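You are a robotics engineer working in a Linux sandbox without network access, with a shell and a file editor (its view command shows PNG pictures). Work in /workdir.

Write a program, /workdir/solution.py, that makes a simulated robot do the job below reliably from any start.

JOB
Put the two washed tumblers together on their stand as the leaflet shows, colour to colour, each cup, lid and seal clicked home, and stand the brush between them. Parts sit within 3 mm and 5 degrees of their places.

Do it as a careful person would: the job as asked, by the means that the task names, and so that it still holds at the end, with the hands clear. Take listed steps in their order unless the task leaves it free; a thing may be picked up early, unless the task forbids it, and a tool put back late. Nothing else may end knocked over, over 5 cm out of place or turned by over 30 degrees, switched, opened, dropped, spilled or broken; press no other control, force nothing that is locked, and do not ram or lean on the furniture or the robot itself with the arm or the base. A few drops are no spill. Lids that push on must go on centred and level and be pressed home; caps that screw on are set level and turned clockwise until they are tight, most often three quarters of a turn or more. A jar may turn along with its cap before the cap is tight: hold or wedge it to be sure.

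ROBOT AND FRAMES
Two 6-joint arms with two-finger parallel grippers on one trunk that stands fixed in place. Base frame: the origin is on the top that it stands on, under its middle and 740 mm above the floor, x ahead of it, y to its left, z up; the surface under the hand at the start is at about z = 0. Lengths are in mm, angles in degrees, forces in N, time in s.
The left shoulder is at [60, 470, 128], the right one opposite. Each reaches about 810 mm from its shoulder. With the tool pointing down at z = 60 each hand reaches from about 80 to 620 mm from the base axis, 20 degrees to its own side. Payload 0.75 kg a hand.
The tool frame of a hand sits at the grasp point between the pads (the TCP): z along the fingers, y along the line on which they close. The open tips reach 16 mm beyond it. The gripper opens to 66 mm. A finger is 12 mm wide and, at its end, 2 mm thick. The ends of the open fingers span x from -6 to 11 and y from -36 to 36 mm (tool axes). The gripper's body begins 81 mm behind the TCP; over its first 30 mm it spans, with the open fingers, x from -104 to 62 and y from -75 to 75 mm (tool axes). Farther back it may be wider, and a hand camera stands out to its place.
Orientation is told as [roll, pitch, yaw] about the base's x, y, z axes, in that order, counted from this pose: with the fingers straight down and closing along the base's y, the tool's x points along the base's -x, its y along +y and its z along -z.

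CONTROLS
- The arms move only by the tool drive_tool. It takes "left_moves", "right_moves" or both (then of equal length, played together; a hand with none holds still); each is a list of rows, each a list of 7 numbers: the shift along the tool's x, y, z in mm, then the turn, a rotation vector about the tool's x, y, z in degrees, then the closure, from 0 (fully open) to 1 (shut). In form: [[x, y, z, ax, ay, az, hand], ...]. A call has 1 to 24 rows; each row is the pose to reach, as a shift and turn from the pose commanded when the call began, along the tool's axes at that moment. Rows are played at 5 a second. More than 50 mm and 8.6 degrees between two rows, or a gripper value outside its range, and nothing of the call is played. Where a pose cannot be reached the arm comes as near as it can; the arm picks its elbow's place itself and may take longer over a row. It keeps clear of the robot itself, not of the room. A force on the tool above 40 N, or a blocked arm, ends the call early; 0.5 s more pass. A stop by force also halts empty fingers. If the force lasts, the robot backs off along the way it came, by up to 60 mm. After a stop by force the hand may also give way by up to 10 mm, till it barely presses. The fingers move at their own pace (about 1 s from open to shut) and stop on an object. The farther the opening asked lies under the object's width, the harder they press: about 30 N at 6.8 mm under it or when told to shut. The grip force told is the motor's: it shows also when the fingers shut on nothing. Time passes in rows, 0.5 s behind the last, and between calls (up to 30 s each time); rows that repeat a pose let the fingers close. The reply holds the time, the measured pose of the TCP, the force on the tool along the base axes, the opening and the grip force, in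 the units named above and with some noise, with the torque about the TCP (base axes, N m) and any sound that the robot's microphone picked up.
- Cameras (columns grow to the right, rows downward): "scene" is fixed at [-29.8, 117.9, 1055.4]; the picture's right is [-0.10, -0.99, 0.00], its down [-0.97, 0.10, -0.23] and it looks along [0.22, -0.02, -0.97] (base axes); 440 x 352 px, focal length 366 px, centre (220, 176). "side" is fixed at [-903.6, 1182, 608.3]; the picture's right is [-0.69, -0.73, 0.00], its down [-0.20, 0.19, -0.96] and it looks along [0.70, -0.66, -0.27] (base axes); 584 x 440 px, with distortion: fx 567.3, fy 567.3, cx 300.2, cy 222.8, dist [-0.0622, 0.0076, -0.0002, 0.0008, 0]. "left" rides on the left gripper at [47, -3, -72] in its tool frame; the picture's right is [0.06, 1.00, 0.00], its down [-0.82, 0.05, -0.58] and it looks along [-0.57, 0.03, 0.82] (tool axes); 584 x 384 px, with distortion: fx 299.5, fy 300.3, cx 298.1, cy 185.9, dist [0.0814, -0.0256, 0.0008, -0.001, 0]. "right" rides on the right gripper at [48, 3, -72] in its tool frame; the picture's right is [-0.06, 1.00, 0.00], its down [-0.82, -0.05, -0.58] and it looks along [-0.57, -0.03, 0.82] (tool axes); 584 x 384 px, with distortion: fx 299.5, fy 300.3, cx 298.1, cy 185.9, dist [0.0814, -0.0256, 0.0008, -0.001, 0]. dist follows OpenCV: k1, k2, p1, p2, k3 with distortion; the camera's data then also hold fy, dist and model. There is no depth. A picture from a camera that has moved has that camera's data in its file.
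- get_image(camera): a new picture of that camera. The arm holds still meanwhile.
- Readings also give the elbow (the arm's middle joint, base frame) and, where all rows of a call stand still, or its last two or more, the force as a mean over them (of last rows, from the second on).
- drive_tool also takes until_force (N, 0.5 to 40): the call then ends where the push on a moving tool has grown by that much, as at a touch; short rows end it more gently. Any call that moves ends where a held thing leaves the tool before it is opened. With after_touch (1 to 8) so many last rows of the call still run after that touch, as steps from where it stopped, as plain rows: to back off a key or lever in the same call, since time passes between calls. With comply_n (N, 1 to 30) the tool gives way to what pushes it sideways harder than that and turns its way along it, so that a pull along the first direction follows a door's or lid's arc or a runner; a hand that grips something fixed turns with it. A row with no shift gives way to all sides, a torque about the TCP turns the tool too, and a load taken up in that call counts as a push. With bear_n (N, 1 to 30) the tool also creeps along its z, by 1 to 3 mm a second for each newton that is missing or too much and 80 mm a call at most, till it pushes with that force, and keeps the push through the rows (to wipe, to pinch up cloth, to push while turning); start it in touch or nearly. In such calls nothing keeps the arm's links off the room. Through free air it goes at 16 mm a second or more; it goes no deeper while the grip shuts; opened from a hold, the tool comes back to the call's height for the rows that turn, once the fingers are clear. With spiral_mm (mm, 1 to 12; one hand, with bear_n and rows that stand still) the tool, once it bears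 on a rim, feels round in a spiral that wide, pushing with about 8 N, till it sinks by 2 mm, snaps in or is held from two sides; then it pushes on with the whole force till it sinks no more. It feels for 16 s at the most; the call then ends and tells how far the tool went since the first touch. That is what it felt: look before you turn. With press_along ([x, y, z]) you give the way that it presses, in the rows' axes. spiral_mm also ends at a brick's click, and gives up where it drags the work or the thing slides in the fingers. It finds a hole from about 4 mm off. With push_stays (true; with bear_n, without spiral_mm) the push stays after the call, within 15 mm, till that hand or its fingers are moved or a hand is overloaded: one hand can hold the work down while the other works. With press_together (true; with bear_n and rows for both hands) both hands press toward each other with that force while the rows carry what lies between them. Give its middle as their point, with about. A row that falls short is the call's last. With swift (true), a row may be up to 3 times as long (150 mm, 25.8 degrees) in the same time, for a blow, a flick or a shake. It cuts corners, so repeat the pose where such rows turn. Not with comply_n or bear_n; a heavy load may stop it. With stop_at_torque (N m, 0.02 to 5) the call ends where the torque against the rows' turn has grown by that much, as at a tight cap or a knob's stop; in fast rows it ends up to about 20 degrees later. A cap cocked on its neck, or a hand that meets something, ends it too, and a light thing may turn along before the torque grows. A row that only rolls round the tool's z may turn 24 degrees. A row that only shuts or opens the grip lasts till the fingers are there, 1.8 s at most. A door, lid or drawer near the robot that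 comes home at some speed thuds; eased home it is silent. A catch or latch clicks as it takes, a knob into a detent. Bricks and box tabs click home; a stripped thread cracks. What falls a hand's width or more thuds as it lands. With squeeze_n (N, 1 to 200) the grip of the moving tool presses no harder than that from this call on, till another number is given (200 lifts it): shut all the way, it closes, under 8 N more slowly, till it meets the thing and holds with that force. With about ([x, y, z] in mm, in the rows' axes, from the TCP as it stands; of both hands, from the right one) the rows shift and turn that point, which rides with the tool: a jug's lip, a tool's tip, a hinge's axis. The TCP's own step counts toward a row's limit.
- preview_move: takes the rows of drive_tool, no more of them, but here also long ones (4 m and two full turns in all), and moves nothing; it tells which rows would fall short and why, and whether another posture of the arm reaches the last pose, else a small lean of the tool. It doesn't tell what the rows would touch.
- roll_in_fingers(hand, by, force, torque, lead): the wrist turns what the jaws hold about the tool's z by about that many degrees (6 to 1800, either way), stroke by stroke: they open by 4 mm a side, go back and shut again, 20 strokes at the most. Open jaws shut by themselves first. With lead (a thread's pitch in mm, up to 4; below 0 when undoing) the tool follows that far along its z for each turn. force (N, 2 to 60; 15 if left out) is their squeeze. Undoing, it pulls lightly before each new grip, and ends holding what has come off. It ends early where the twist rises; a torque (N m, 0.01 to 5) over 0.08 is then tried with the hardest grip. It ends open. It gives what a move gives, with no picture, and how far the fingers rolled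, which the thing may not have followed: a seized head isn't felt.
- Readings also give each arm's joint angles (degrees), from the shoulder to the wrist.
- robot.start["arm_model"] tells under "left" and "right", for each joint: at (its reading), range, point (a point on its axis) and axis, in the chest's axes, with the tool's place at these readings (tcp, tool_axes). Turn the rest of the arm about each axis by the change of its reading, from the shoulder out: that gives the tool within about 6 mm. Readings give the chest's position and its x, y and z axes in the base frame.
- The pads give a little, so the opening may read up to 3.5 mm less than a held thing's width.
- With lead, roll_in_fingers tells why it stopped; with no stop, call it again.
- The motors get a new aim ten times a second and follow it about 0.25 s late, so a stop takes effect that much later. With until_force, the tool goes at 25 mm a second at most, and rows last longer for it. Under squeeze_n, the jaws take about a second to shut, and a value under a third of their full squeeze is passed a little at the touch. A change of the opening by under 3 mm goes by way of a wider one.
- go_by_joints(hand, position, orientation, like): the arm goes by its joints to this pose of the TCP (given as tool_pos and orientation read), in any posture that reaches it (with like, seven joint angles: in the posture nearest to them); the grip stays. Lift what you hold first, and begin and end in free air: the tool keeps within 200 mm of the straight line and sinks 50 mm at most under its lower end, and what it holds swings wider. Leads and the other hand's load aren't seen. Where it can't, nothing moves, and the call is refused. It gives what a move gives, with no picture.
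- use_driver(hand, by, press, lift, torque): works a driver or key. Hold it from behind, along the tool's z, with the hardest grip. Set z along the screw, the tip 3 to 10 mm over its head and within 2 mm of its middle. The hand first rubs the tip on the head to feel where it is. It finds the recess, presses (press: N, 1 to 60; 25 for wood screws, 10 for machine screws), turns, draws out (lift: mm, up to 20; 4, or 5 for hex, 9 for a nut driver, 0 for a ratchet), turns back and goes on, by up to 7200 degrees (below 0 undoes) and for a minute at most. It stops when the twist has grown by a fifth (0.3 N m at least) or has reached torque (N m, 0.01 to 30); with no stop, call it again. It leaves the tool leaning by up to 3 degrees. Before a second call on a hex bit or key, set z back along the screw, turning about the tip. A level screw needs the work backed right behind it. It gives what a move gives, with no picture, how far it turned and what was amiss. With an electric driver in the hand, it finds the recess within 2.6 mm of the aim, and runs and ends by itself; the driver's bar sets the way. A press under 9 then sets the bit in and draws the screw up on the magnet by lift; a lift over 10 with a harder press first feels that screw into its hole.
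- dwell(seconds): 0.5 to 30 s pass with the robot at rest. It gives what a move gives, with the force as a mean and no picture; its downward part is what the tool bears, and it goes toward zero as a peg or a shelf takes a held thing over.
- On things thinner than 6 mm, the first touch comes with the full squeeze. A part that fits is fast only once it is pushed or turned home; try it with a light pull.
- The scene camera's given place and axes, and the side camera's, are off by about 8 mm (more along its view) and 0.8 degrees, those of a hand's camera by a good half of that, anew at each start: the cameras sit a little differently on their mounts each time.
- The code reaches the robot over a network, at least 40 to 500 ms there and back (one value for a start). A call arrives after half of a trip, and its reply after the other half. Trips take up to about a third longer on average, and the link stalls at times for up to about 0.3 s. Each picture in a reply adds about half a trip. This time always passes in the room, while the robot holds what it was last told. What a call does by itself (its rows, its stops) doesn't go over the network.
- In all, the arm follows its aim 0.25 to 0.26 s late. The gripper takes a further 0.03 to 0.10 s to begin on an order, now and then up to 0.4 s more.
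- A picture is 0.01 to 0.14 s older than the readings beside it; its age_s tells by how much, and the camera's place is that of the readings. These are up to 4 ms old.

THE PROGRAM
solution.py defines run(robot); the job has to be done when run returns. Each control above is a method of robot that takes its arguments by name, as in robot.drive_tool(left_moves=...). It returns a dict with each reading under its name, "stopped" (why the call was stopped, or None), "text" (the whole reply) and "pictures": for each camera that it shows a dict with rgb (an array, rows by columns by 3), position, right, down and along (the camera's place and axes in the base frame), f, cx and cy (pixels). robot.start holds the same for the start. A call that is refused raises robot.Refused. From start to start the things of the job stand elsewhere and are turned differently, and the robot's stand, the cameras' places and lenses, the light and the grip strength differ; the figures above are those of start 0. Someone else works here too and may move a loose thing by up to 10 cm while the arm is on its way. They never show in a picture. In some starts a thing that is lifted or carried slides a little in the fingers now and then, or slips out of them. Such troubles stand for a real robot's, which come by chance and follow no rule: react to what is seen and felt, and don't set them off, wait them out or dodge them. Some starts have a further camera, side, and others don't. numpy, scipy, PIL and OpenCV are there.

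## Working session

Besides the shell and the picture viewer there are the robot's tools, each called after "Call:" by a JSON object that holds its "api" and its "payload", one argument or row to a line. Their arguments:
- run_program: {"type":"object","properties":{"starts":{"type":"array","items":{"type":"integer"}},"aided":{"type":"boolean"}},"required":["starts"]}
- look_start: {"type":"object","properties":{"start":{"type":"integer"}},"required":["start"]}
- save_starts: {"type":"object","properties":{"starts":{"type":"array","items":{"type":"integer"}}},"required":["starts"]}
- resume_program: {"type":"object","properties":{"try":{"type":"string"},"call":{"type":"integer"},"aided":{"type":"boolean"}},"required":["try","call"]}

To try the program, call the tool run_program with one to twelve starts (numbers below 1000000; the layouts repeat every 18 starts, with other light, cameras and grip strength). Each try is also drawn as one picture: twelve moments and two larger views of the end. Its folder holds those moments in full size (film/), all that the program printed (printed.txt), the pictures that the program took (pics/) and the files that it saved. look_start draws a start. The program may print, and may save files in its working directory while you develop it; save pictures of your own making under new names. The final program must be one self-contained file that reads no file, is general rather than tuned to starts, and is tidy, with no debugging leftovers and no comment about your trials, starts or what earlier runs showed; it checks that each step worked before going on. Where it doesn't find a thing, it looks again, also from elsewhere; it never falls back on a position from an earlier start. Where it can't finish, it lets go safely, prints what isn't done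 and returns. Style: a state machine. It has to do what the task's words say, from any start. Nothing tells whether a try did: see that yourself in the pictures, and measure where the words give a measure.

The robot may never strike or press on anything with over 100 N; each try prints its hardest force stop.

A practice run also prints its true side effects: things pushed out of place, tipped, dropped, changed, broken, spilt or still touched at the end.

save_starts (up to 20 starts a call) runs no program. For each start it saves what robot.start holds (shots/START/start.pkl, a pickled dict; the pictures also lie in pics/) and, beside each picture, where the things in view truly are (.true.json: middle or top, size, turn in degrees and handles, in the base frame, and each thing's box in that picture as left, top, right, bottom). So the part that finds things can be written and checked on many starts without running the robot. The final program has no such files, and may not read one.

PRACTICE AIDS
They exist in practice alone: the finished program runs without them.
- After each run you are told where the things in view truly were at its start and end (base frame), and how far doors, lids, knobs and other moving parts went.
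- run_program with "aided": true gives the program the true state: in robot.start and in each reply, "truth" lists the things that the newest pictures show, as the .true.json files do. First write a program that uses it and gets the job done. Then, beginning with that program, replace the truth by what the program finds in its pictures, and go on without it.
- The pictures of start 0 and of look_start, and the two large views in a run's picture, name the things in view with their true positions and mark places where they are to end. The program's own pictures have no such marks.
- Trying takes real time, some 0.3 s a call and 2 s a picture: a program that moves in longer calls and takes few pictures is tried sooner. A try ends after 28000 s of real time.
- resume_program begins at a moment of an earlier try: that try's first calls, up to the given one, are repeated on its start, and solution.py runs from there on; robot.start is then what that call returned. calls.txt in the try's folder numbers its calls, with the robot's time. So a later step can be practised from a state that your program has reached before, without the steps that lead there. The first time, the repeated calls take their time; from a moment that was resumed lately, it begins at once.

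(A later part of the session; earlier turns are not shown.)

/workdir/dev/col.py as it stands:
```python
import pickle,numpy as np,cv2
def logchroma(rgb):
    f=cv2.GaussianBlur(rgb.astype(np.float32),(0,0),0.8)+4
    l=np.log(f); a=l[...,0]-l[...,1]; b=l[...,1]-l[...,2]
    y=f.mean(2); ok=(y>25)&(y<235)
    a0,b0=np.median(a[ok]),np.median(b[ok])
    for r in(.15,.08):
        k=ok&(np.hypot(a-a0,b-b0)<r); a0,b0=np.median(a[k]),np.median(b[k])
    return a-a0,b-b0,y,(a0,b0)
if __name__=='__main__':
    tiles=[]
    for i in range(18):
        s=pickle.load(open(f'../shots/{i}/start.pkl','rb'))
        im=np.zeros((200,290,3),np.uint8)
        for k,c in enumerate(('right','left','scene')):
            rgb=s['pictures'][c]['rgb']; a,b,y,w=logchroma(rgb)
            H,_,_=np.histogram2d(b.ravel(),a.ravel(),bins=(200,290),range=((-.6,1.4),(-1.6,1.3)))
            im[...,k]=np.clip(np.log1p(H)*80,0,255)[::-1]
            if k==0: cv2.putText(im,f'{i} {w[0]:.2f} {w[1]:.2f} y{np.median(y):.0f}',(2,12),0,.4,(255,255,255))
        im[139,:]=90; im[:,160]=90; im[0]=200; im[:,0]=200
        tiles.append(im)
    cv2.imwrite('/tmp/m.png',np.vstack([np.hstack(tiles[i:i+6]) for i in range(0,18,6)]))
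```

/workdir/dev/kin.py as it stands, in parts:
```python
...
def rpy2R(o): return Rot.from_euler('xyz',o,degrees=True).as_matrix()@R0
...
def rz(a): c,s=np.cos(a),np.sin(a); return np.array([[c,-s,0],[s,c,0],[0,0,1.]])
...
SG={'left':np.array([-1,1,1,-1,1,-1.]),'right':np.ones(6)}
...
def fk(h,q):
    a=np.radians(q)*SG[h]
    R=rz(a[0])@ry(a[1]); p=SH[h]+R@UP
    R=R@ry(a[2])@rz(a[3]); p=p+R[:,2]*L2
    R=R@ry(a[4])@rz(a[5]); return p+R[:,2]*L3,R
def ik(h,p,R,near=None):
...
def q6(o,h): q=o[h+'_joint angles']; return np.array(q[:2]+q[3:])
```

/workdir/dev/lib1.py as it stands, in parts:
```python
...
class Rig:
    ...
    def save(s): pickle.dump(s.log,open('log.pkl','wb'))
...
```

View /tmp/m.png

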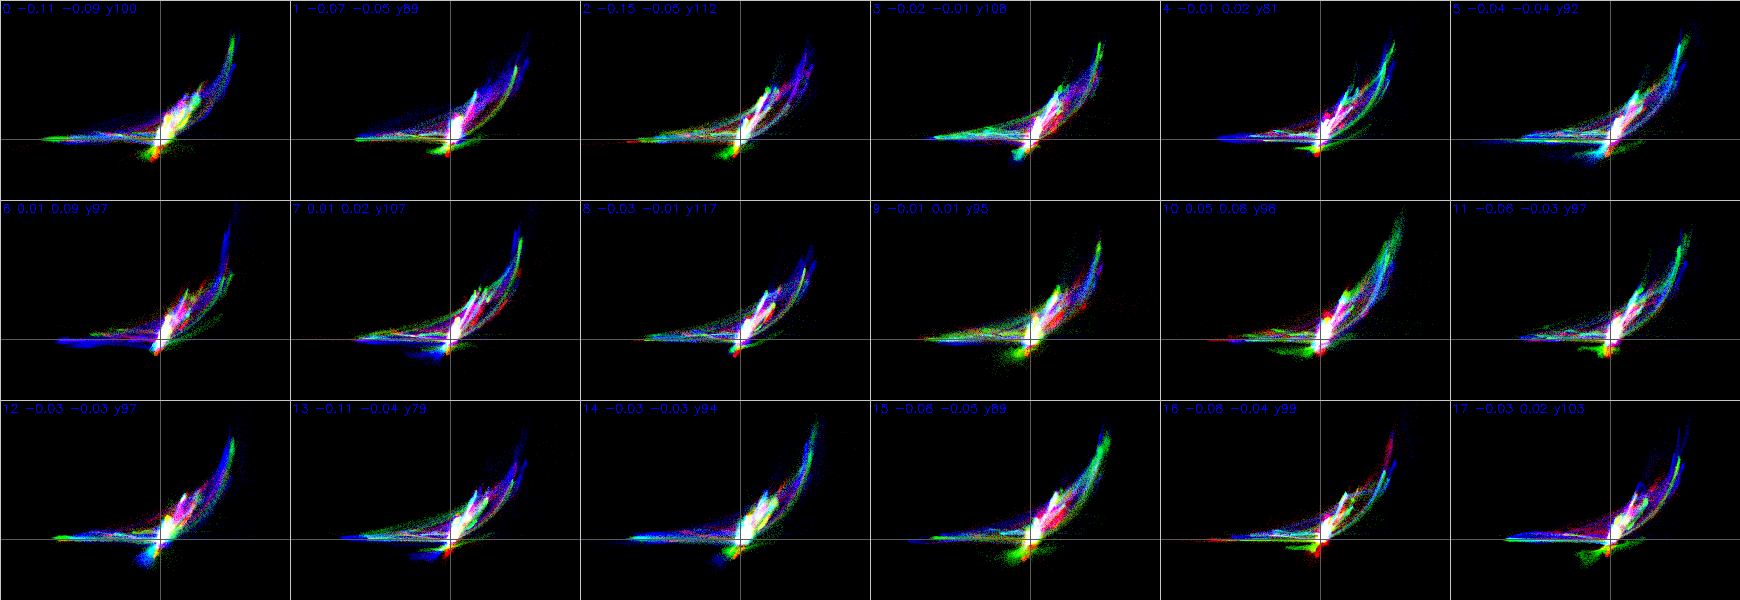

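```bash
cd /workdir/dev; cat > vis0.py <<'EOF'
import numpy as np, cv2, pickle
from scipy.spatial.transform import Rotation as Rot
from scipy.optimize import least_squares
from kin import *
from col import logchroma
def unit(v): return v/np.linalg.norm(v,axis=-1,keepdims=True)
class Pic:
    def __init__(s,d):
        s.rgb=d['rgb']; s.pos=np.array(d['position'],float); u,_,vt=np.linalg.svd(np.c_[d['right'],d['down'],d['along']]); s.rot=u@vt
        s.f=np.array([d['f'],d.get('fy',d['f'])]); s.c=np.array([d['cx'],d['cy']]); s.k=np.array(d.get('dist',np.zeros(5)),float)
        s.a,s.b,s.y,w=logchroma(s.rgb)
        f=cv2.GaussianBlur(s.rgb.astype(np.float32),(0,0),0.7)*np.float32([np.exp(-w[0]),1,np.exp(w[1])])
        s.opp=np.dstack([f.mean(2),1.5*(f[...,0]-f[...,1]),1.5*(f[...,1]-f[...,2])]).astype(np.float32)
        s.teal=np.clip((-s.a-.12)/.15,0,1); s.orange=np.clip((s.a-.3)/.12,0,1); s.warm=np.clip((s.a+s.b-.25)/.2,0,1)
        s.h,s.w=s.y.shape; s.mask=np.zeros((s.h,s.w),bool)
    def proj(s,X):
        z=np.maximum(X[...,2],1); x=X[...,0]/z; y=X[...,1]/z; r=np.minimum(x*x+y*y,2.5); k=s.k
        m=1+r*(k[0]+r*(k[1]+r*k[4]))
        return np.stack([x*m+2*k[2]*x*y+k[3]*(r+2*x*x),y*m+k[2]*(r+2*y*y)+2*k[3]*x*y],-1)*s.f+s.c
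    def ray(s,uv):
        K=np.array([[s.f[0],0,s.c[0]],[0,s.f[1],s.c[1]],[0,0,1]])
        p=cv2.undistortPoints(np.array(uv,float).reshape(-1,1,2),K,s.k)[:,0]; return np.c_[p,np.ones(len(p))]
    def search(s,u,n,R):
        t=np.arange(-R-1,R+1.01,.5); tg=n[:,::-1]*[1,-1]; v=0
        for o in(-1,0,1):
            P=(u[:,None]+o*tg[:,None]+n[:,None]*t[None,:,None]).astype(np.float32)
            v=v+cv2.remap(s.opp,P[...,0],P[...,1],cv2.INTER_LINEAR,borderMode=cv2.BORDER_REPLICATE)/3
        g=np.linalg.norm(v[:,2:]-v[:,:-2],axis=2); t=t[1:-1]
        pk=(g[:,1:-1]>=g[:,2:])&(g[:,1:-1]>g[:,:-2]); sc=np.where(pk,np.minimum(g[:,1:-1],25)*np.exp(-.5*(t[1:-1]/(R*.6))**2),0)
        i=sc.argmax(1)+1; r=np.arange(len(u)); a,b,c=g[r,i-1],g[r,i],g[r,i+1]
        d=t[i]+.25*(a-c)/np.minimum(a-2*b+c,-1e-6)
        return d,np.where(sc.max(1)>0,b,0)
def inside(prof,X):
    r=np.hypot(X[...,0],X[...,1]);z=X[...,2];res=np.zeros(r.shape,bool)
    for (r0,z0),(r1,z1) in zip(prof,np.roll(prof,-1,0)):
        if z0!=z1: res^=((z0>z)!=(z1>z))&(r<r0+(z-z0)*(r1-r0)/(z1-z0))
    return res
def lathe_samples(prof,marks,C,N=64):
    """prof counter-clockwise in (r,z). returns rows (i,frac,angle,kind)"""
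    prof=np.array(prof,float); d=np.roll(prof,-1,0)-prof; nn=unit(np.c_[d[:,1],-d[:,0]]); out=[]
    an=np.arange(N)*2*np.pi/N; cr=C[0]*np.cos(an)+C[1]*np.sin(an)
    for i,(r,z) in enumerate(prof):
        if r>0:
            f0=nn[i-1,0]*(cr-r)+nn[i-1,1]*(C[2]-z); f1=nn[i,0]*(cr-r)+nn[i,1]*(C[2]-z)
            convex=d[i-1,0]*d[i,1]-d[i-1,1]*d[i,0]>0
            k=((f0*f1<0)&convex)|((i in marks)&((f0>0)|(f1>0)))
            out+=[(i,0,a,0) for a in an[k]]
        if nn[i,0]>.3:
            c=(r-nn[i,1]*(C[2]-z)/nn[i,0])/np.hypot(*C[:2]); L=np.linalg.norm(d[i])
            if abs(c)<1 and L>3:
                m=int(L/3)
                out+=[(i,(j+.5)/m,np.arctan2(C[1],C[0])+sg*np.arccos(c),1) for sg in(1,-1) for j in range(m)]
    return np.array(out).reshape(-1,4)
def lathe_xyz(prof,S):
    prof=np.array(prof,float); i=S[:,0].astype(int); d=(np.roll(prof,-1,0)-prof)[i]; p=prof[i]+d*S[:,1:2]; c,s=np.cos(S[:,2]),np.sin(S[:,2])
    X=np.c_[p[:,0]*c,p[:,0]*s,p[:,1]]
    T=np.where(S[:,3:4]>0,unit(np.c_[d[:,0]*c,d[:,0]*s,d[:,1]]),np.c_[-s,c,0*s]); return X,T
def hidden(X,C,solids):
    t=np.r_[np.arange(1,12,1.),np.arange(12,170,2.5)]; P=X[:,None]+unit(C-X)[:,None]*t[None,:,None]; h=P[...,2].min(1)<-.5
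    for prof,o in solids:
        prof=np.array(prof,float); h|=inside(prof,P-o).any(1)
    return h
def loadpics(run):
    L=pickle.load(open(f'../runs/{run}/log.pkl','rb')); out=[]
    for i,(n,k,o) in enumerate(L):
        if n=='get_image': out.append((i,k['camera'],o['pictures'][k['camera']],o['readings'],{t['name']:t for t in o.get('truth',[])}))
    return out
FING={'right':[[(0,0),(110,0),(172,238),(168,282),(0,235)],[(584,0),(450,0),(370,232),(380,270),(584,200)]],'left':[[(0,0),(150,0),(208,222),(202,258),(0,185)],[(584,0),(480,0),(382,235),(388,270),(584,215)]]}
def fingermask(h):
    m=np.zeros((384,584),np.uint8)
    for p in FING[h]: cv2.fillPoly(m,[np.array(p)],1)
    return m[::-1,::-1]>0
EOF
cat > fitstand.py <<'EOF'
from vis0 import *
np.set_printoptions(precision=2,suppress=True,linewidth=170)
names='hb rx ry ro ri hr ci ty to ti ht bx by'.split()
th=np.array([9,55,-8,35,30,21,1.2,33,11,6.5,57,100,48.])
def shapes(th):
    hb,rx,ry,ro,ri,hr,ci,ty,to,ti,ht,bx,by=th
    ring=[(ri,hb),(ro,hb),(ro,hr),(ri+ci,hr),(ri,hr-ci)]
    tube=[(ti,hb),(to,hb),(to,ht),(ti+1.5,ht),(ti,ht-1.5)]
    return [(ring,np.array([-rx,ry,0]),(0,1)),(ring,np.array([rx,ry,0]),(0,1)),(tube,np.array([0,ty,0]),())]
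def boardpts(th,B):
    hb,bx,by=th[0],th[11],th[12]; return B[:,:3]*[bx,by,hb],B[:,3:]
def boardsamples(C):
    out=[]
    for ax in(0,1):
        for sg in(1,-1):
            front=C[ax]*sg>[100,48][ax]
            for t in np.linspace(-.9,.9,[14,28][ax]):
                X=[0,0,0. if front else 1.];X[ax]=sg;X[1-ax]=t;T=[0,0,0];T[1-ax]=1;out.append(X+T)
    return np.array(out,float)
def model(th,S):
    XT=[lathe_xyz(p,s) for (p,o,m),s in zip(shapes(th),S)]; XT=[(X+o,T) for (X,T),(p,o,m) in zip(XT,shapes(th))]+[boardpts(th,S[3])]
    return np.vstack([x[0] for x in XT]),np.vstack([x[1] for x in XT])
def cam(x,R,p): return R@Rot.from_rotvec(x[:3]).as_matrix(),p+x[3:]
def match(v,th,Rr):
    pic,R,p=v['pic'],v['R'],v['p']; sh=shapes(th)
    S=[lathe_samples(pr,m,p-o) for pr,o,m in sh]+[boardsamples(p)]; X,T=model(th,S)
    u=pic.proj((X-p)@R); t=unit(pic.proj((X+T*.5-p)@R)-u); n=t[:,::-1]*[1,-1]
    ok=(u>3).all(1)&(u<[pic.w-4,pic.h-4]).all(1)&~hidden(X,p,[(a,b) for a,b,c in sh]); ui=np.clip(u,0,[pic.w-1,pic.h-1]).astype(int); ok&=~pic.mask[ui[:,1],ui[:,0]]
    d,g=pic.search(u,n,Rr); ok&=g>6
    v.update(S=S,ok=ok,n=n[ok],u=(u+n*d[:,None])[ok])
def res(x,v,th):
    R,p=cam(x,v['R'],v['p']); X,_=model(th,v['S']); return ((v['pic'].proj((X[v['ok']]-p)@R)-v['u'])*v['n']).sum(1)
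def refine(v,th,Rs):
    for Rr in Rs:
        match(v,th,Rr); r=least_squares(lambda x:np.r_[res(x,v,th),x[3:]/5],np.zeros(6),loss='cauchy',f_scale=Rr/5,x_scale=[.01]*3+[1]*3); v['R'],v['p']=cam(r.x,v['R'],v['p'])
V=[]
Rs=rz(np.radians(-91)); ps=np.array([366,-106,0.])
for i,h,d,rd,T in loadpics('007_start3'):
    if h=='scene' or 27<i<36 or i>50: continue
    pic=Pic(d); pic.mask=fingermask(h); v=dict(pic=pic,h=h,i=i,rd=rd,R=Rs.T@pic.rot,p=Rs.T@(pic.pos-ps))
    an=np.linspace(0,6.28,40); best=(-1,)
    for rot in np.radians(np.arange(-6,7,2)):
      R=v['R']@rz(rot); U=[pic.proj((np.c_[32.5*np.cos(an)+sx*55,32.5*np.sin(an)-8,0*an+19]-v['p'])@R) for sx in(-1,1)]
      dd=np.stack(np.meshgrid(np.arange(-50,51,2),np.arange(-50,51,2)),-1).reshape(-1,2); sc=0
      for u,m in zip(U,(pic.teal,pic.orange)):
        P=(u[None]+dd[:,None]).astype(np.float32); sc=sc+cv2.remap(m,P[...,0],P[...,1],cv2.INTER_LINEAR).sum(1)
      if sc.max()>best[0]: best=(sc.max(),R,dd[sc.argmax()],np.vstack(U).mean(0))
    _,R,dd,u0=best; a,b=unit(pic.ray([u0,u0+dd])); v['R']=R@Rot.from_rotvec(np.cross(b,a)).as_matrix()
    refine(v,th,(6,4,3)); V.append(v); print(i,h,dd,len(v['u']),np.median(np.abs(res(np.zeros(6),v,th))))
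for it,Rr in enumerate((5,4,3,3,2,2,2)):
    for v in V: match(v,th,Rr)
    th0=th.copy()
    def F(x): return np.concatenate([res(x[13+6*k:19+6*k],v,x[:13]) for k,v in enumerate(V)]+[(x[11:12]-100)*100,(x[:13]-th0)*.3])
    from scipy.sparse import lil_matrix
    N=[len(v['u']) for v in V]; sp=lil_matrix((sum(N)+14,13+6*len(V))); sp[:,:13]=1; o=0
    for k,n in enumerate(N): sp[o:o+n,13+6*k:19+6*k]=1; o+=n
    from scipy.optimize._numdiff import approx_derivative
    r=least_squares(F,np.r_[th,np.zeros(6*len(V))],jac=lambda x:approx_derivative(F,x,method='2-point',abs_step=1e-5,sparsity=sp).toarray(),loss='cauchy',f_scale=Rr/5,x_scale=[1]*13+([.01]*3+[1]*3)*len(V),max_nfev=8)
    th=r.x[:13]
    for k,v in enumerate(V): v['R'],v['p']=cam(r.x[13+6*k:19+6*k],v['R'],v['p'])
    print(dict(zip(names,np.round(th,2).tolist())),np.median(np.abs(r.fun)))
ims=[]
for v in V:
    R=Rs@v['R'];p=Rs@v['p']+ps; pic=v['pic']; v['Rw'],v['pw']=R,p
    print(v['i'],v['h'],len(v['u']),'%.2f'%np.median(np.abs(res(np.zeros(6),v,th))),'dp',p-pic.pos,'dR',Rot.from_matrix(R@pic.rot.T).as_rotvec(degrees=True),q6(v['rd'],v['h']))
    im=cv2.resize(pic.rgb,None,fx=2,fy=2,interpolation=cv2.INTER_CUBIC); X,_=model(th,v['S'])
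    for u in pic.proj((X[v['ok']]-v['p'])@v['R']): cv2.circle(im,tuple(np.round(u*2+.5).astype(int).tolist()),1,(255,0,255),-1)
    ims.append(im[::-1,::-1,::-1][300:,200:1000])
cv2.imwrite('/tmp/m.png',np.vstack([np.hstack([ims[2],ims[10]]),np.hstack([ims[7],ims[-2]])]))
pickle.dump([(v['h'],v['rd'],v['pic'].pos,v['pic'].rot,v['pw'],v['Rw']) for v in V],open('poses3.pkl','wb'))
EOF
time python3 fitstand.py
```

```text
3 right [14  0] 312 0.6393583499172248
5 right [12 -4] 301 0.6408793960031797
7 right [12  0] 352 0.8823012214373809
9 right [4 2] 373 0.8046757619950966
11 right [8 2] 401 0.6092487061395125
13 right [ 10 -12] 306 0.5993747355258614
15 right [  4 -16] 328 0.8984918948663441
17 right [8 4] 320 0.6052042393736035
19 right [0 2] 340 0.48893673368207813
21 right [14 -4] 248 0.9300374625790013
23 right [14 -2] 326 0.7868170280395655
25 right [8 0] 411 0.5927439563848542
36 left [-10  -4] 343 0.5631137706844107
38 left [-12 -10] 411 0.8177509788991264
40 left [-8 -8] 428 0.7360727327247361
42 left [-12 -10] 464 0.5232063207650822
44 left [-10  -6] 431 0.4716123653532238
46 left [-12  -8] 377 0.35167031057807613
49 left [ -6 -12] 350 0.35477404461798995
{'hb': 12.28, 'rx': 58.15, 'ry': -6.9, 'ro': 36.45, 'ri': 31.58, 'hr': 25.36, 'ci': 1.84, 'ty': 32.96, 'to': 10.63, 'ti': 6.36, 'ht': 60.37, 'bx': 102.2, 'by': 49.03} 0.35810748345874854
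{'hb': 9.41, 'rx': 58.45, 'ry': -6.08, 'ro': 36.57, 'ri': 31.64, 'hr': 22.32, 'ci': 1.95, 'ty': 32.64, 'to': 10.47, 'ti': 6.38, 'ht': 56.78, 'bx': 103.26, 'by': 49.38} 0.16931708387161
{'hb': 9.28, 'rx': 58.4, 'ry': -5.98, 'ro': 36.56, 'ri': 31.59, 'hr': 22.13, 'ci': 1.95, 'ty': 32.67, 'to': 10.52, 'ti': 6.47, 'ht': 56.58, 'bx': 103.22, 'by': 49.32} 0.13654348728322063
{'hb': 8.99, 'rx': 56.61, 'ry': -5.79, 'ro': 35.44, 'ri': 30.63, 'hr': 21.44, 'ci': 1.87, 'ty': 31.68, 'to': 10.21, 'ti': 6.23, 'ht': 54.83, 'bx': 100.07, 'by': 47.8} 0.13133359820178916
{'hb': 8.96, 'rx': 56.54, 'ry': -5.77, 'ro': 35.41, 'ri': 30.55, 'hr': 21.34, 'ci': 1.91, 'ty': 31.65, 'to': 10.21, 'ti': 6.23, 'ht': 54.72, 'bx': 99.98, 'by': 47.75} 0.12210333852252503
{'hb': 8.95, 'rx': 56.54, 'ry': -5.77, 'ro': 35.41, 'ri': 30.55, 'hr': 21.33, 'ci': 1.91, 'ty': 31.65, 'to': 10.21, 'ti': 6.22, 'ht': 54.72, 'bx': 100.01, 'by': 47.75} 0.12063587399822016
{'hb': 8.95, 'rx': 56.54, 'ry': -5.77, 'ro': 35.41, 'ri': 30.55, 'hr': 21.33, 'ci': 1.91, 'ty': 31.65, 'to': 10.21, 'ti': 6.22, 'ht': 54.72, 'bx': 100.01, 'by': 47.75} 0.12054412811994039
3 right 346 0.13 dp [ 9.26 -0.09 -1.17] dR [-1.38 -0.67  0.58] [49.8 19.  66.9 -0.1 93.5 -0.2]
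5 right 376 0.16 dp [ 8.06  0.28 -2.23] dR [-0.96 -0.59  0.25] [ 49.9  47.8  27.6  -0.1 119.4  -0.2]
7 right 348 0.11 dp [ 7.74  0.21 -1.  ] dR [-1.64 -0.99  1.02] [ 50.    1.2 105.4  -0.2  53.9   0.1]
9 right 364 0.09 dp [ 5.84  0.34 -0.23] dR [-1.72 -1.15  1.  ] [ 50.1 -16.2 127.8  -0.1  33.8   0.2]
11 right 395 0.10 dp [ 8.02 -0.81 -0.24] dR [-1.63 -0.98  0.57] [ 49.7 -14.6 104.    0.3  70.3  -0.4]
13 right 351 0.09 dp [ 7.07 -3.62 -2.25] dR [-1.66 -0.83  0.79] [51.  21.4 69.4 -0.1 89.  49.7]
15 right 326 0.13 dp [ 2.89 -5.04 -3.08] dR [-1.83 -0.56  0.67] [51.3 23.8 65.9  0.2 90.  99.4]
17 right 364 0.36 dp [ 1.8  10.76  5.05] dR [-3.11 -1.9   1.05] [ 49.   23.1  68.7  -0.2  88.9 -49.8]
19 right 385 0.13 dp [ 3.57  6.04 -1.5 ] dR [-1.21 -0.15  0.32] [ 48.7  40.6  38.2  -0.1 111.1 -89.7]
21 right 291 0.13 dp [ 8.5   0.27 -1.93] dR [-1.49 -0.8   0.93] [49.9 25.7 73.6 -0.2 81.6 -0.3]
23 right 356 0.11 dp [ 8.93  0.09 -1.31] dR [-1.39 -0.72  0.67] [49.9 20.2 68.2 -0.2 93.  -0.3]
25 right 411 0.12 dp [ 5.97 -0.58 -0.14] dR [-1.8  -1.18  0.71] [ 49.9 -37.8 138.3   0.3  39.4  -0.4]
36 left 372 0.11 dp [-5.23  4.43  1.73] dR [-2.02  0.53  2.71] [62.1  1.2 97.8 -0.3 45.3  0.5]
38 left 412 0.13 dp [-5.29  5.38  0.81] dR [-2.18  1.12  1.97] [ 62.1  -4.6 117.2   0.1  22.9  -0.1]
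40 left 420 0.12 dp [-6.05  5.08  0.26] dR [-2.21  1.25  1.82] [ 62.    5.7 115.    0.6  14.6  -0.8]
42 left 455 0.11 dp [-4.21  5.11  2.  ] dR [-1.78  0.05  3.06] [62.  -3.7 99.5 -0.2 55.2 -0.2]
44 left 446 0.13 dp [-7.07  4.05  0.81] dR [-1.87  0.72  2.4 ] [ 64.6   1.9 109.6   0.4  27.9  24.6]
46 left 413 0.11 dp [-3.76  5.17  1.47] dR [-2.22  1.1   2.02] [ 59.3   2.1 109.6  -0.4  27.8 -24.6]
49 left 406 0.13 dp [-4.13  2.6   2.73] dR [-0.8  -1.7   3.47] [64.9 27.7 80.4 -0.1 71.4  0. ]
real	0m12.062s
user	0m19.285s
sys	0m0.377s
```

View /tmp/m.png

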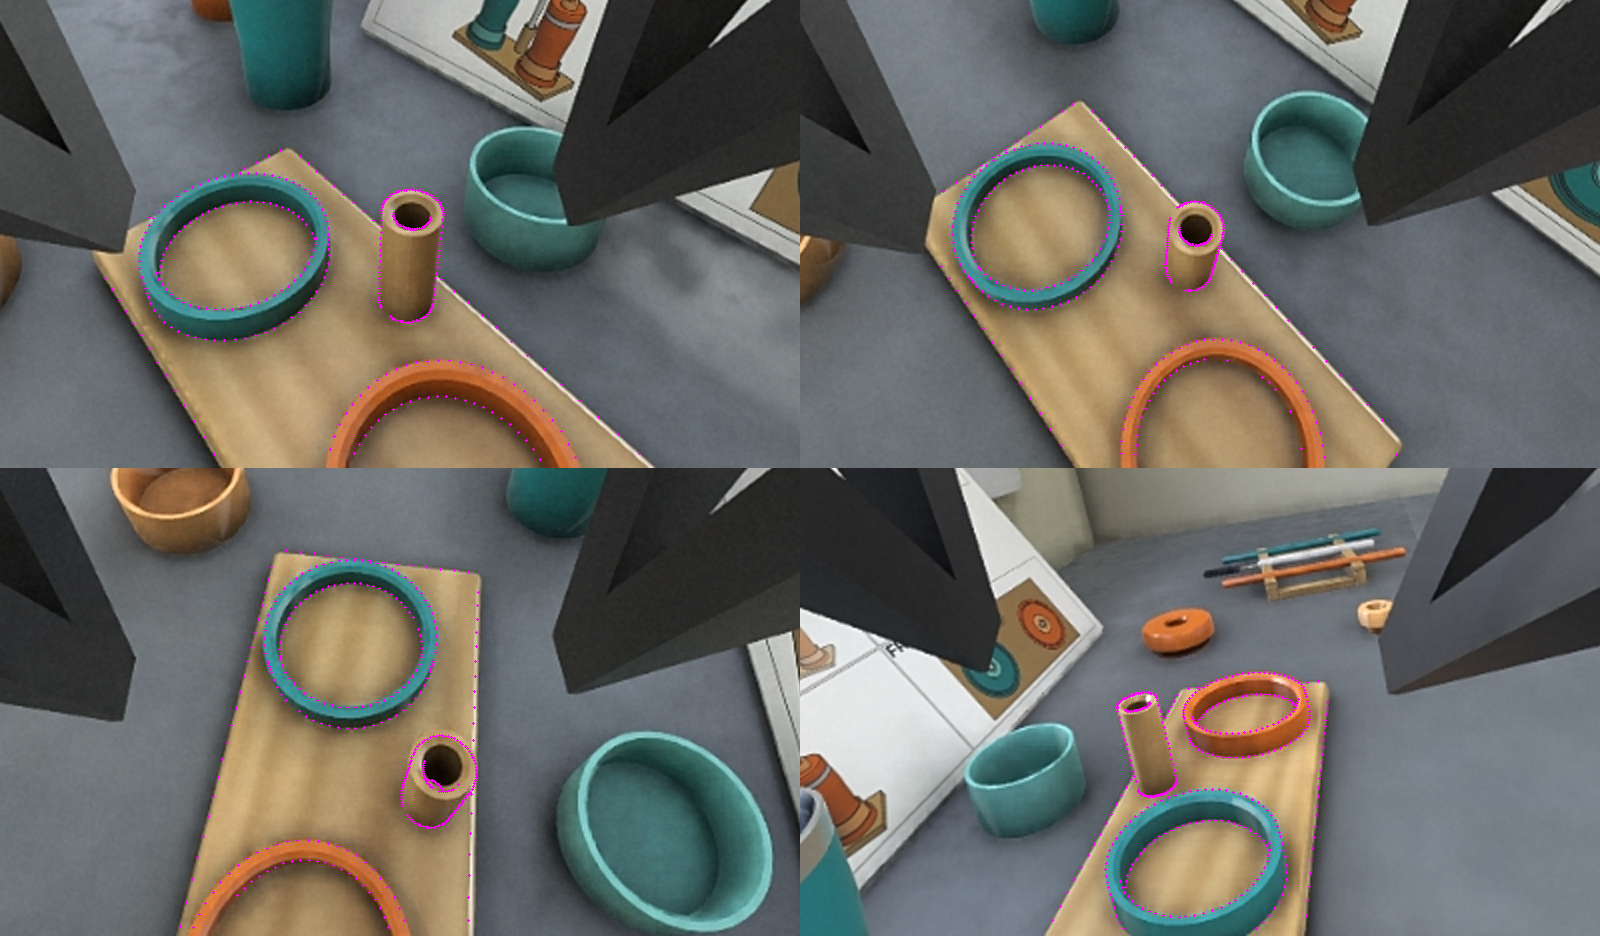

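```bash
cd /workdir/dev; cat > errfit.py <<'EOF'
from vis0 import *
np.set_printoptions(precision=2,suppress=True,linewidth=170)
D=pickle.load(open('poses3.pkl','rb')); D.pop(7)
def tq(h,q):
    a=np.radians(q); s1=np.sin(a[1]+A0); s2=np.sin(a[1]+a[2]); p,R=fk(h,q); R2=rz(a[0]*SG[h][0])@ry(a[1]+a[2])
    t=np.cross(R[:,2],[0,0,-1.]); ax4=(R2@rz(a[3]*SG[h][3]))[:,1]; t4=t@ax4
    return np.array([0,.55*s1+.35*s2+.1*t4,.75*s2+.25*t4,t@R2[:,2]*SG[h][3],t4,0])
for mode in('off','off+mount','off+mount+flex'):
 for h in('right','left'):
  d=[x for x in D if x[0]==h]
  def F(x,raw=False):
    out=[]
    for _,rd,pos,rot,pw,Rw in d:
        p,R=np.array(rd[h+'_tool_pos']),rpy2R(rd[h+'_orientation']); q=ik(h,p,R,q6(rd,h))
        mp=R.T@(pos-p); mR=R.T@rot
        pt,Rt=fk(h,q+x[:6]+x[12:18]*tq(h,q))
        pc=pt+Rt@(mp+x[6:9]); Rc=Rt@Rot.from_rotvec(x[9:12],degrees=True).as_matrix()@mR
        tp=pc+Rc@mR.T@(-mp); tw=pw+Rw@mR.T@(-mp)+x[18:21]
        out.append(np.r_[tp-tw,Rot.from_matrix(Rc@Rw.T).as_rotvec(degrees=True)])
    out=np.array(out)
    if raw: return out
    return np.r_[(out/[.5,.5,.5,.15,.15,.15]).ravel(),x[:6]/2,x[6:12]/(np.array([3,3,3,.5,.5,.5]) if 'mount' in mode else 1e-3),x[12:18]/(2 if 'flex' in mode else 1e-3),x[18:21]/[.5,.5,1.5]]
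  r=least_squares(F,np.zeros(21)); o=F(r.x,True); print(mode,h,'rms',o.std(0),'\n   ',r.x)
  if 'flex' in mode: print(o)
EOF
python3 errfit.py
```

```text
off right rms [1.94 2.7  0.38 0.18 0.16 0.04] 
    [-0.15  0.62 -0.14 -1.52  0.13 -0.84 -0.   -0.   -0.    0.   -0.    0.   -0.   -0.    0.   -0.    0.    0.   -2.2  -1.73 -2.26]
off left rms [1.07 0.38 1.34 0.09 0.18 0.12] 
    [ 0.35 -1.74  1.86 -1.16 -1.5   4.14  0.    0.   -0.    0.   -0.   -0.   -0.    0.   -0.   -0.    0.   -0.   -0.53 -0.88  1.15]
off+mount right rms [0.46 0.54 0.49 0.11 0.07 0.04] 
    [-0.04  0.36 -0.1  -1.4   0.56 -0.75 -3.48 -3.23 -1.88  0.13 -0.25 -0.01  0.   -0.    0.   -0.    0.    0.   -0.77 -2.34  1.83]
off+mount left rms [0.18 0.25 0.56 0.05 0.07 0.03] 
    [ 0.62 -0.16  0.45 -1.31 -1.1   4.14  4.19  2.98 -5.42  0.07 -0.62 -0.33  0.    0.   -0.    0.   -0.    0.    0.21 -0.56 -0.06]
off+mount+flex right rms [0.4  0.62 0.28 0.09 0.1  0.04] 
    [-0.04  0.91 -2.29 -1.4   0.55 -0.75 -3.38 -3.34 -2.29  0.12 -0.3  -0.01 -0.   -0.24  2.46 -0.01 -0.48 -0.    0.17 -1.32  0.79]
[[-0.5   0.62 -0.21 -0.03 -0.12  0.04]
 [-0.32  0.1   0.17 -0.2  -0.1   0.11]
 [ 0.11 -0.56  0.31  0.1   0.06  0.01]
 [ 0.87 -1.17  0.22  0.1   0.13  0.03]
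 [ 0.32  0.83 -0.14 -0.03  0.07  0.04]
 [-0.15  0.01 -0.34 -0.01 -0.01 -0.05]
 [ 0.02  0.16 -0.4  -0.02 -0.1   0.04]
 [-0.46 -0.9  -0.17  0.08 -0.13  0.05]
 [-0.03 -0.05  0.4   0.13  0.01  0.01]
 [-0.22  0.43 -0.11 -0.01 -0.05  0.  ]
 [ 0.53 -0.78  0.36 -0.02  0.16  0.01]]
off+mount+flex left rms [0.14 0.23 0.17 0.05 0.06 0.03] 
    [ 0.63 -0.82  1.13 -1.31 -1.1   4.14  4.48  3.02 -4.6   0.07 -0.66 -0.33 -0.    0.86 -0.79  0.1   0.44 -0.   -0.04 -0.07  0.26]
[[ 0.27  0.33 -0.37  0.05 -0.01  0.01]
 [-0.15 -0.28  0.   -0.03 -0.03  0.02]
 [-0.06 -0.19  0.18  0.06 -0.03  0.  ]
 [-0.12 -0.24 -0.   -0.05  0.04  0.03]
 [ 0.07  0.16  0.16 -0.02  0.09  0.02]
 [-0.14 -0.08  0.03  0.06 -0.09  0.01]
 [ 0.1   0.23  0.03 -0.08  0.05 -0.06]]
```

```bash
cd /workdir
python3 - <<'EOF'
from PIL import Image
def c(f,b,s): return Image.open(f).rotate(180).crop(b).resize((int((b[2]-b[0])*s),int((b[3]-b[1])*s)),Image.LANCZOS)
W=Image.new('RGB',(1600,1000))
W.paste(c('runs/005_start3/pics/028_right.png',(225,195,335,300),4.5),(0,0))
W.paste(c('runs/005_start3/pics/023_right.png',(210,195,320,300),4.5),(500,0))
W.paste(c('runs/007_start3/pics/067_left.png',(210,195,365,315),3.8),(1000,0))
W.paste(c('runs/007_start3/pics/060_left.png',(215,170,370,320),3.3),(0,490))
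W.paste(c('runs/005_start3/pics/007_right.png',(185,160,360,330),3),(520,490))
W.paste(c('runs/007_start3/pics/084_left.png',(230,150,360,360),2.5),(1050,470))
W.paste(c('runs/007_start3/pics/060_left.png',(275,75,325,115),4.5),(1375,470))
W.paste(c('runs/007_start3/pics/074_left.png',(180,170,230,225),4.5),(1375,700))
W.save('/tmp/m.png')
EOF
```

```text
(no output)
```

View /tmp/m.png

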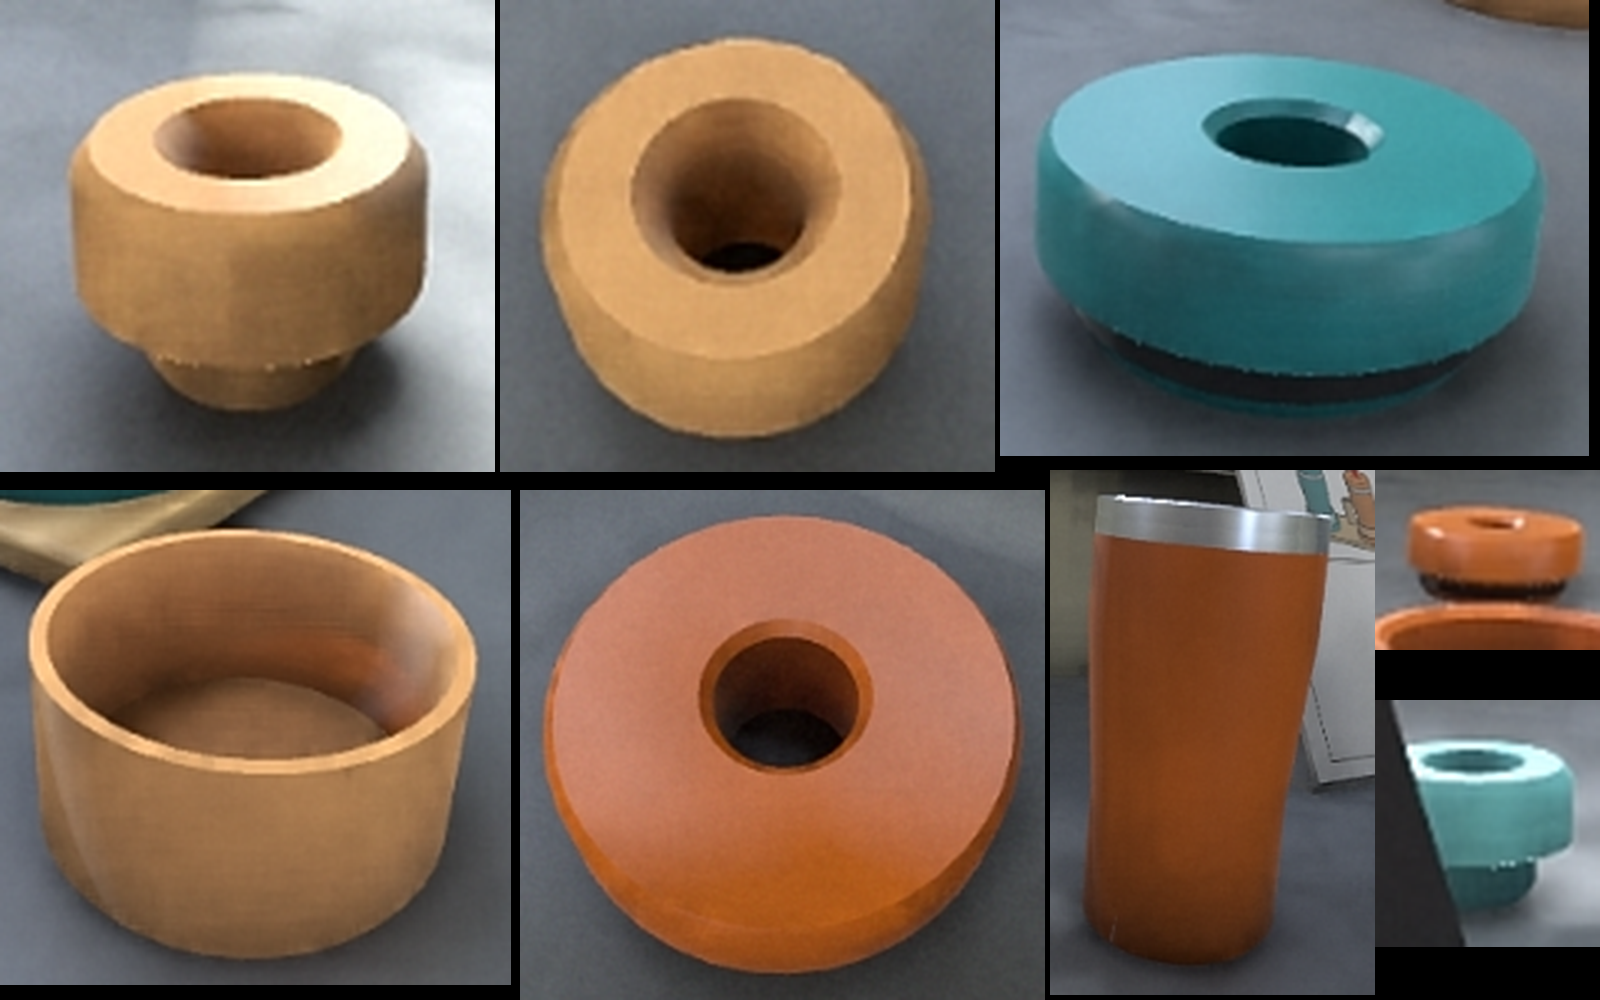

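```bash
cd /workdir/dev; cat > fitparts.py <<'EOF'
from vis0 import *
import json,sys
from PIL import Image
np.set_printoptions(precision=2,suppress=True,linewidth=170)
PAR={'right':np.array([-0.04,0.36,-0.1,-1.4,0.56,-0.75,-3.48,-3.23,-1.88,0.13,-0.25,-0.01]),'left':np.array([0.62,-0.16,0.45,-1.31,-1.1,4.14,4.19,2.98,-5.42,0.07,-0.62,-0.33])}
MP={'left':np.array([47.5,-2.9,-71.7]),'right':np.array([47.5,2.9,-71.3])}; MR={h:Rot.from_euler('xyz',[-35.12,0,a],degrees=True).as_matrix() for h,a in(('left',86.58),('right',93.47))}
def load(f):
    d=json.load(open(f'../runs/{f}.json')); d['rgb']=np.array(Image.open(f'../runs/{f}.png').convert('RGB')); pic=Pic(d); h=f.split('_')[-1]; pic.mask=fingermask(h)
    R=pic.rot@MR[h].T; p=pic.pos-R@MP[h]; x=PAR[h]; q=ik(h,p,R); pt,Rt=fk(h,q+x[:6])
    return dict(pic=pic,p=pt+Rt@(MP[h]+x[6:9]),R=Rt@Rot.from_rotvec(x[9:12],degrees=True).as_matrix()@MR[h])
A='005_start3/pics/';B='007_start3/pics/'
SPEC={
'seal':(dict(r0=7,z0=1.5,r1=8.3,z1=7,r2=13.5,z2=17,r3=11.7,H=19,rf=7.2,zf=15.5,rh=4.8),lambda r0,z0,r1,z1,r2,z2,r3,H,rf,zf,rh:[(rh,0),(r0,0),(r1,z0),(r1,z1),(r2,z1),(r2,z2),(r3,H),(rf,H),(rh,zf)],(6,7),dict(r2=13.4),
   [(A+'019_right',285,-305),(A+'023_right',285,-305),(A+'028_right',285,-305),(B+'072_left',438,314),(B+'074_left',438,314)]),
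'lid':(dict(r0=24,z0=1.5,r1=25.5,z1=8,r2=29.5,z2=19.5,r3=27.5,H=22,rf=10.5,zf=20.5,rh=9),lambda r0,z0,r1,z1,r2,z2,r3,H,rf,zf,rh:[(rh,0),(r0,0),(r1,z0),(r1,z1),(r2,z1),(r2,z2),(r3,H),(rf,H),(rh,zf)],(7,8),dict(r2=29.4),
   [(A+'007_right',443,-304),(A+'011_right',443,-304),(B+'065_left',229,192),(B+'067_left',229,192),(B+'060_left',443,-304),(A+'028_right',443,-304)]),
'boot':(dict(r0=26,z0=2,r1=28.5,r2=29.5,H=30,ri=27,rb=24,zb=4),lambda r0,z0,r1,r2,H,ri,rb,zb:[(0,0),(r0,0),(r1,z0),(r2,H),(ri,H),(rb,zb),(0,zb)],(3,4,5),dict(r2=29.5),
   [(B+'057_left',270,22),(B+'060_left',270,22),(B+'020_right',474,-108),(B+'020_right',270,22),(B+'010_right',270,22),(B+'010_right',474,-108),(B+'067_left',270,22)]),
'cup':(dict(r0=21,z0=2,r1=23.5,ra=24,rb=25.5,rc=27.5,rd=28.5,z2=96,r2=29,H=105,ri=27),lambda r0,z0,r1,ra,rb,rc,rd,z2,r2,H,ri:[(0,0),(r0,0),(r1,z0),(ra,25),(rb,45),(rc,65),(rd,80),(r2,z2),(r2,H),(ri,H),(20,4),(0,4)],(7,),dict(r2=28.9),
   [(B+'079_left',479,160),(B+'081_left',479,160),(B+'084_left',479,160),(B+'074_left',479,160),(B+'067_left',453,48),(B+'027_right',453,48),(B+'010_right',453,48)])}
tiles=[]
for name,(p0,fun,marks,fix,views) in SPEC.items():
    th=np.array(list(p0.values()),float); th00=th.copy(); n=len(th); V=[]
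    for f,x,y in views:
        v=load(f); v['p']=v['p']-[x,y,0]; V.append(v)
    def match(v,Rr):
        pic,R,p=v['pic'],v['R'],v['p']; pr=fun(*th); S=lathe_samples(pr,marks,p); X,T=lathe_xyz(pr,S)
        u=pic.proj((X-p)@R); t=unit(pic.proj((X+T*.5-p)@R)-u); nn=t[:,::-1]*[1,-1]
        ok=(u>3).all(1)&(u<[pic.w-4,pic.h-4]).all(1)&~hidden(X,p,[(pr,np.zeros(3))]); ui=np.clip(u,0,[pic.w-1,pic.h-1]).astype(int); ok&=~pic.mask[ui[:,1],ui[:,0]]
        d,g=pic.search(u,nn,Rr); ok&=g>5; v.update(S=S[ok],n=nn[ok],u=(u+nn*d[:,None])[ok])
    def res(x,v,th):
        X,_=lathe_xyz(fun(*th),v['S']); return ((v['pic'].proj((X-v['p']-x)@v['R'])-v['u'])*v['n']).sum(1)
    for it,Rr in enumerate((10,8,6,5,4,3,3,3,2,2,2)):
        for v in V: match(v,Rr)
        W=np.array([100 if k in fix or it<3 else 1.0 for k in p0]); T0=np.array([fix.get(k,p0[k]) for k in p0])
        r=least_squares(lambda x:np.concatenate([res(x[n+3*k:n+3+3*k],v,x[:n]) for k,v in enumerate(V)]+[x[n:]*.1]+[(x[:n]-T0)*W/5]*25),np.r_[th,np.zeros(3*len(V))],loss='soft_l1',f_scale=Rr/10,max_nfev=10)
        th=r.x[:n]
        for k,v in enumerate(V): v['p']=v['p']+r.x[n+3*k:n+3+3*k]
    print(name,dict(zip(p0,np.round(th,2).tolist())),[round(float(np.median(np.abs(res(np.zeros(3),v,th)))),2) for v in V])
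    for v in V[:4]:
        pic=v['pic']; X,_=lathe_xyz(fun(*th),v['S']); U=pic.proj((X-v['p'])@v['R']); c=(U.max(0)+U.min(0))/2; s=300/(np.ptp(U,axis=0).max()+12)
        im=cv2.warpAffine(pic.rgb,np.array([[-s,0,150+s*c[0]],[0,-s,150+s*c[1]]]),(300,300),flags=cv2.INTER_CUBIC)
        for u in U: cv2.circle(im,tuple(np.round(150-(u-c)*s).astype(int).tolist()),1,(255,0,255),-1)
        tiles.append(im[...,::-1])
cv2.imwrite('/tmp/m.png',np.vstack([np.hstack(tiles[i:i+4]) for i in range(0,16,4)]))
EOF
time python3 fitparts.py
```

```text
seal {'r0': 7.39, 'z0': 1.66, 'r1': 8.39, 'z1': 7.84, 'r2': 13.4, 'z2': 16.7, 'r3': 12.0, 'H': 18.95, 'rf': 7.05, 'zf': 15.78, 'rh': 4.86} [0.09, 0.11, 0.07, 0.51, 0.57]
lid {'r0': 23.98, 'z0': 1.88, 'r1': 25.01, 'z1': 8.65, 'r2': 29.4, 'z2': 19.55, 'r3': 27.95, 'H': 21.86, 'rf': 10.7, 'zf': 20.0, 'rh': 9.09} [0.09, 0.1, 0.08, 0.09, 0.28, 0.1]
boot {'r0': 27.87, 'z0': 2.41, 'r1': 29.41, 'r2': 29.5, 'H': 30.47, 'ri': 27.06, 'rb': 25.66, 'zb': 4.38} [0.11, 0.08, 0.09, 0.11, 0.16, 0.19, 0.33]
cup {'r0': 22.37, 'z0': 2.31, 'r1': 24.57, 'ra': 24.58, 'rb': 26.01, 'rc': 28.08, 'rd': 29.05, 'z2': 96.67, 'r2': 28.9, 'H': 105.5, 'ri': 26.68} [0.12, 0.14, 0.4, 0.32, 0.12, 0.12, 0.19]
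real	0m6.502s
user	0m11.932s
sys	0m0.163s
```

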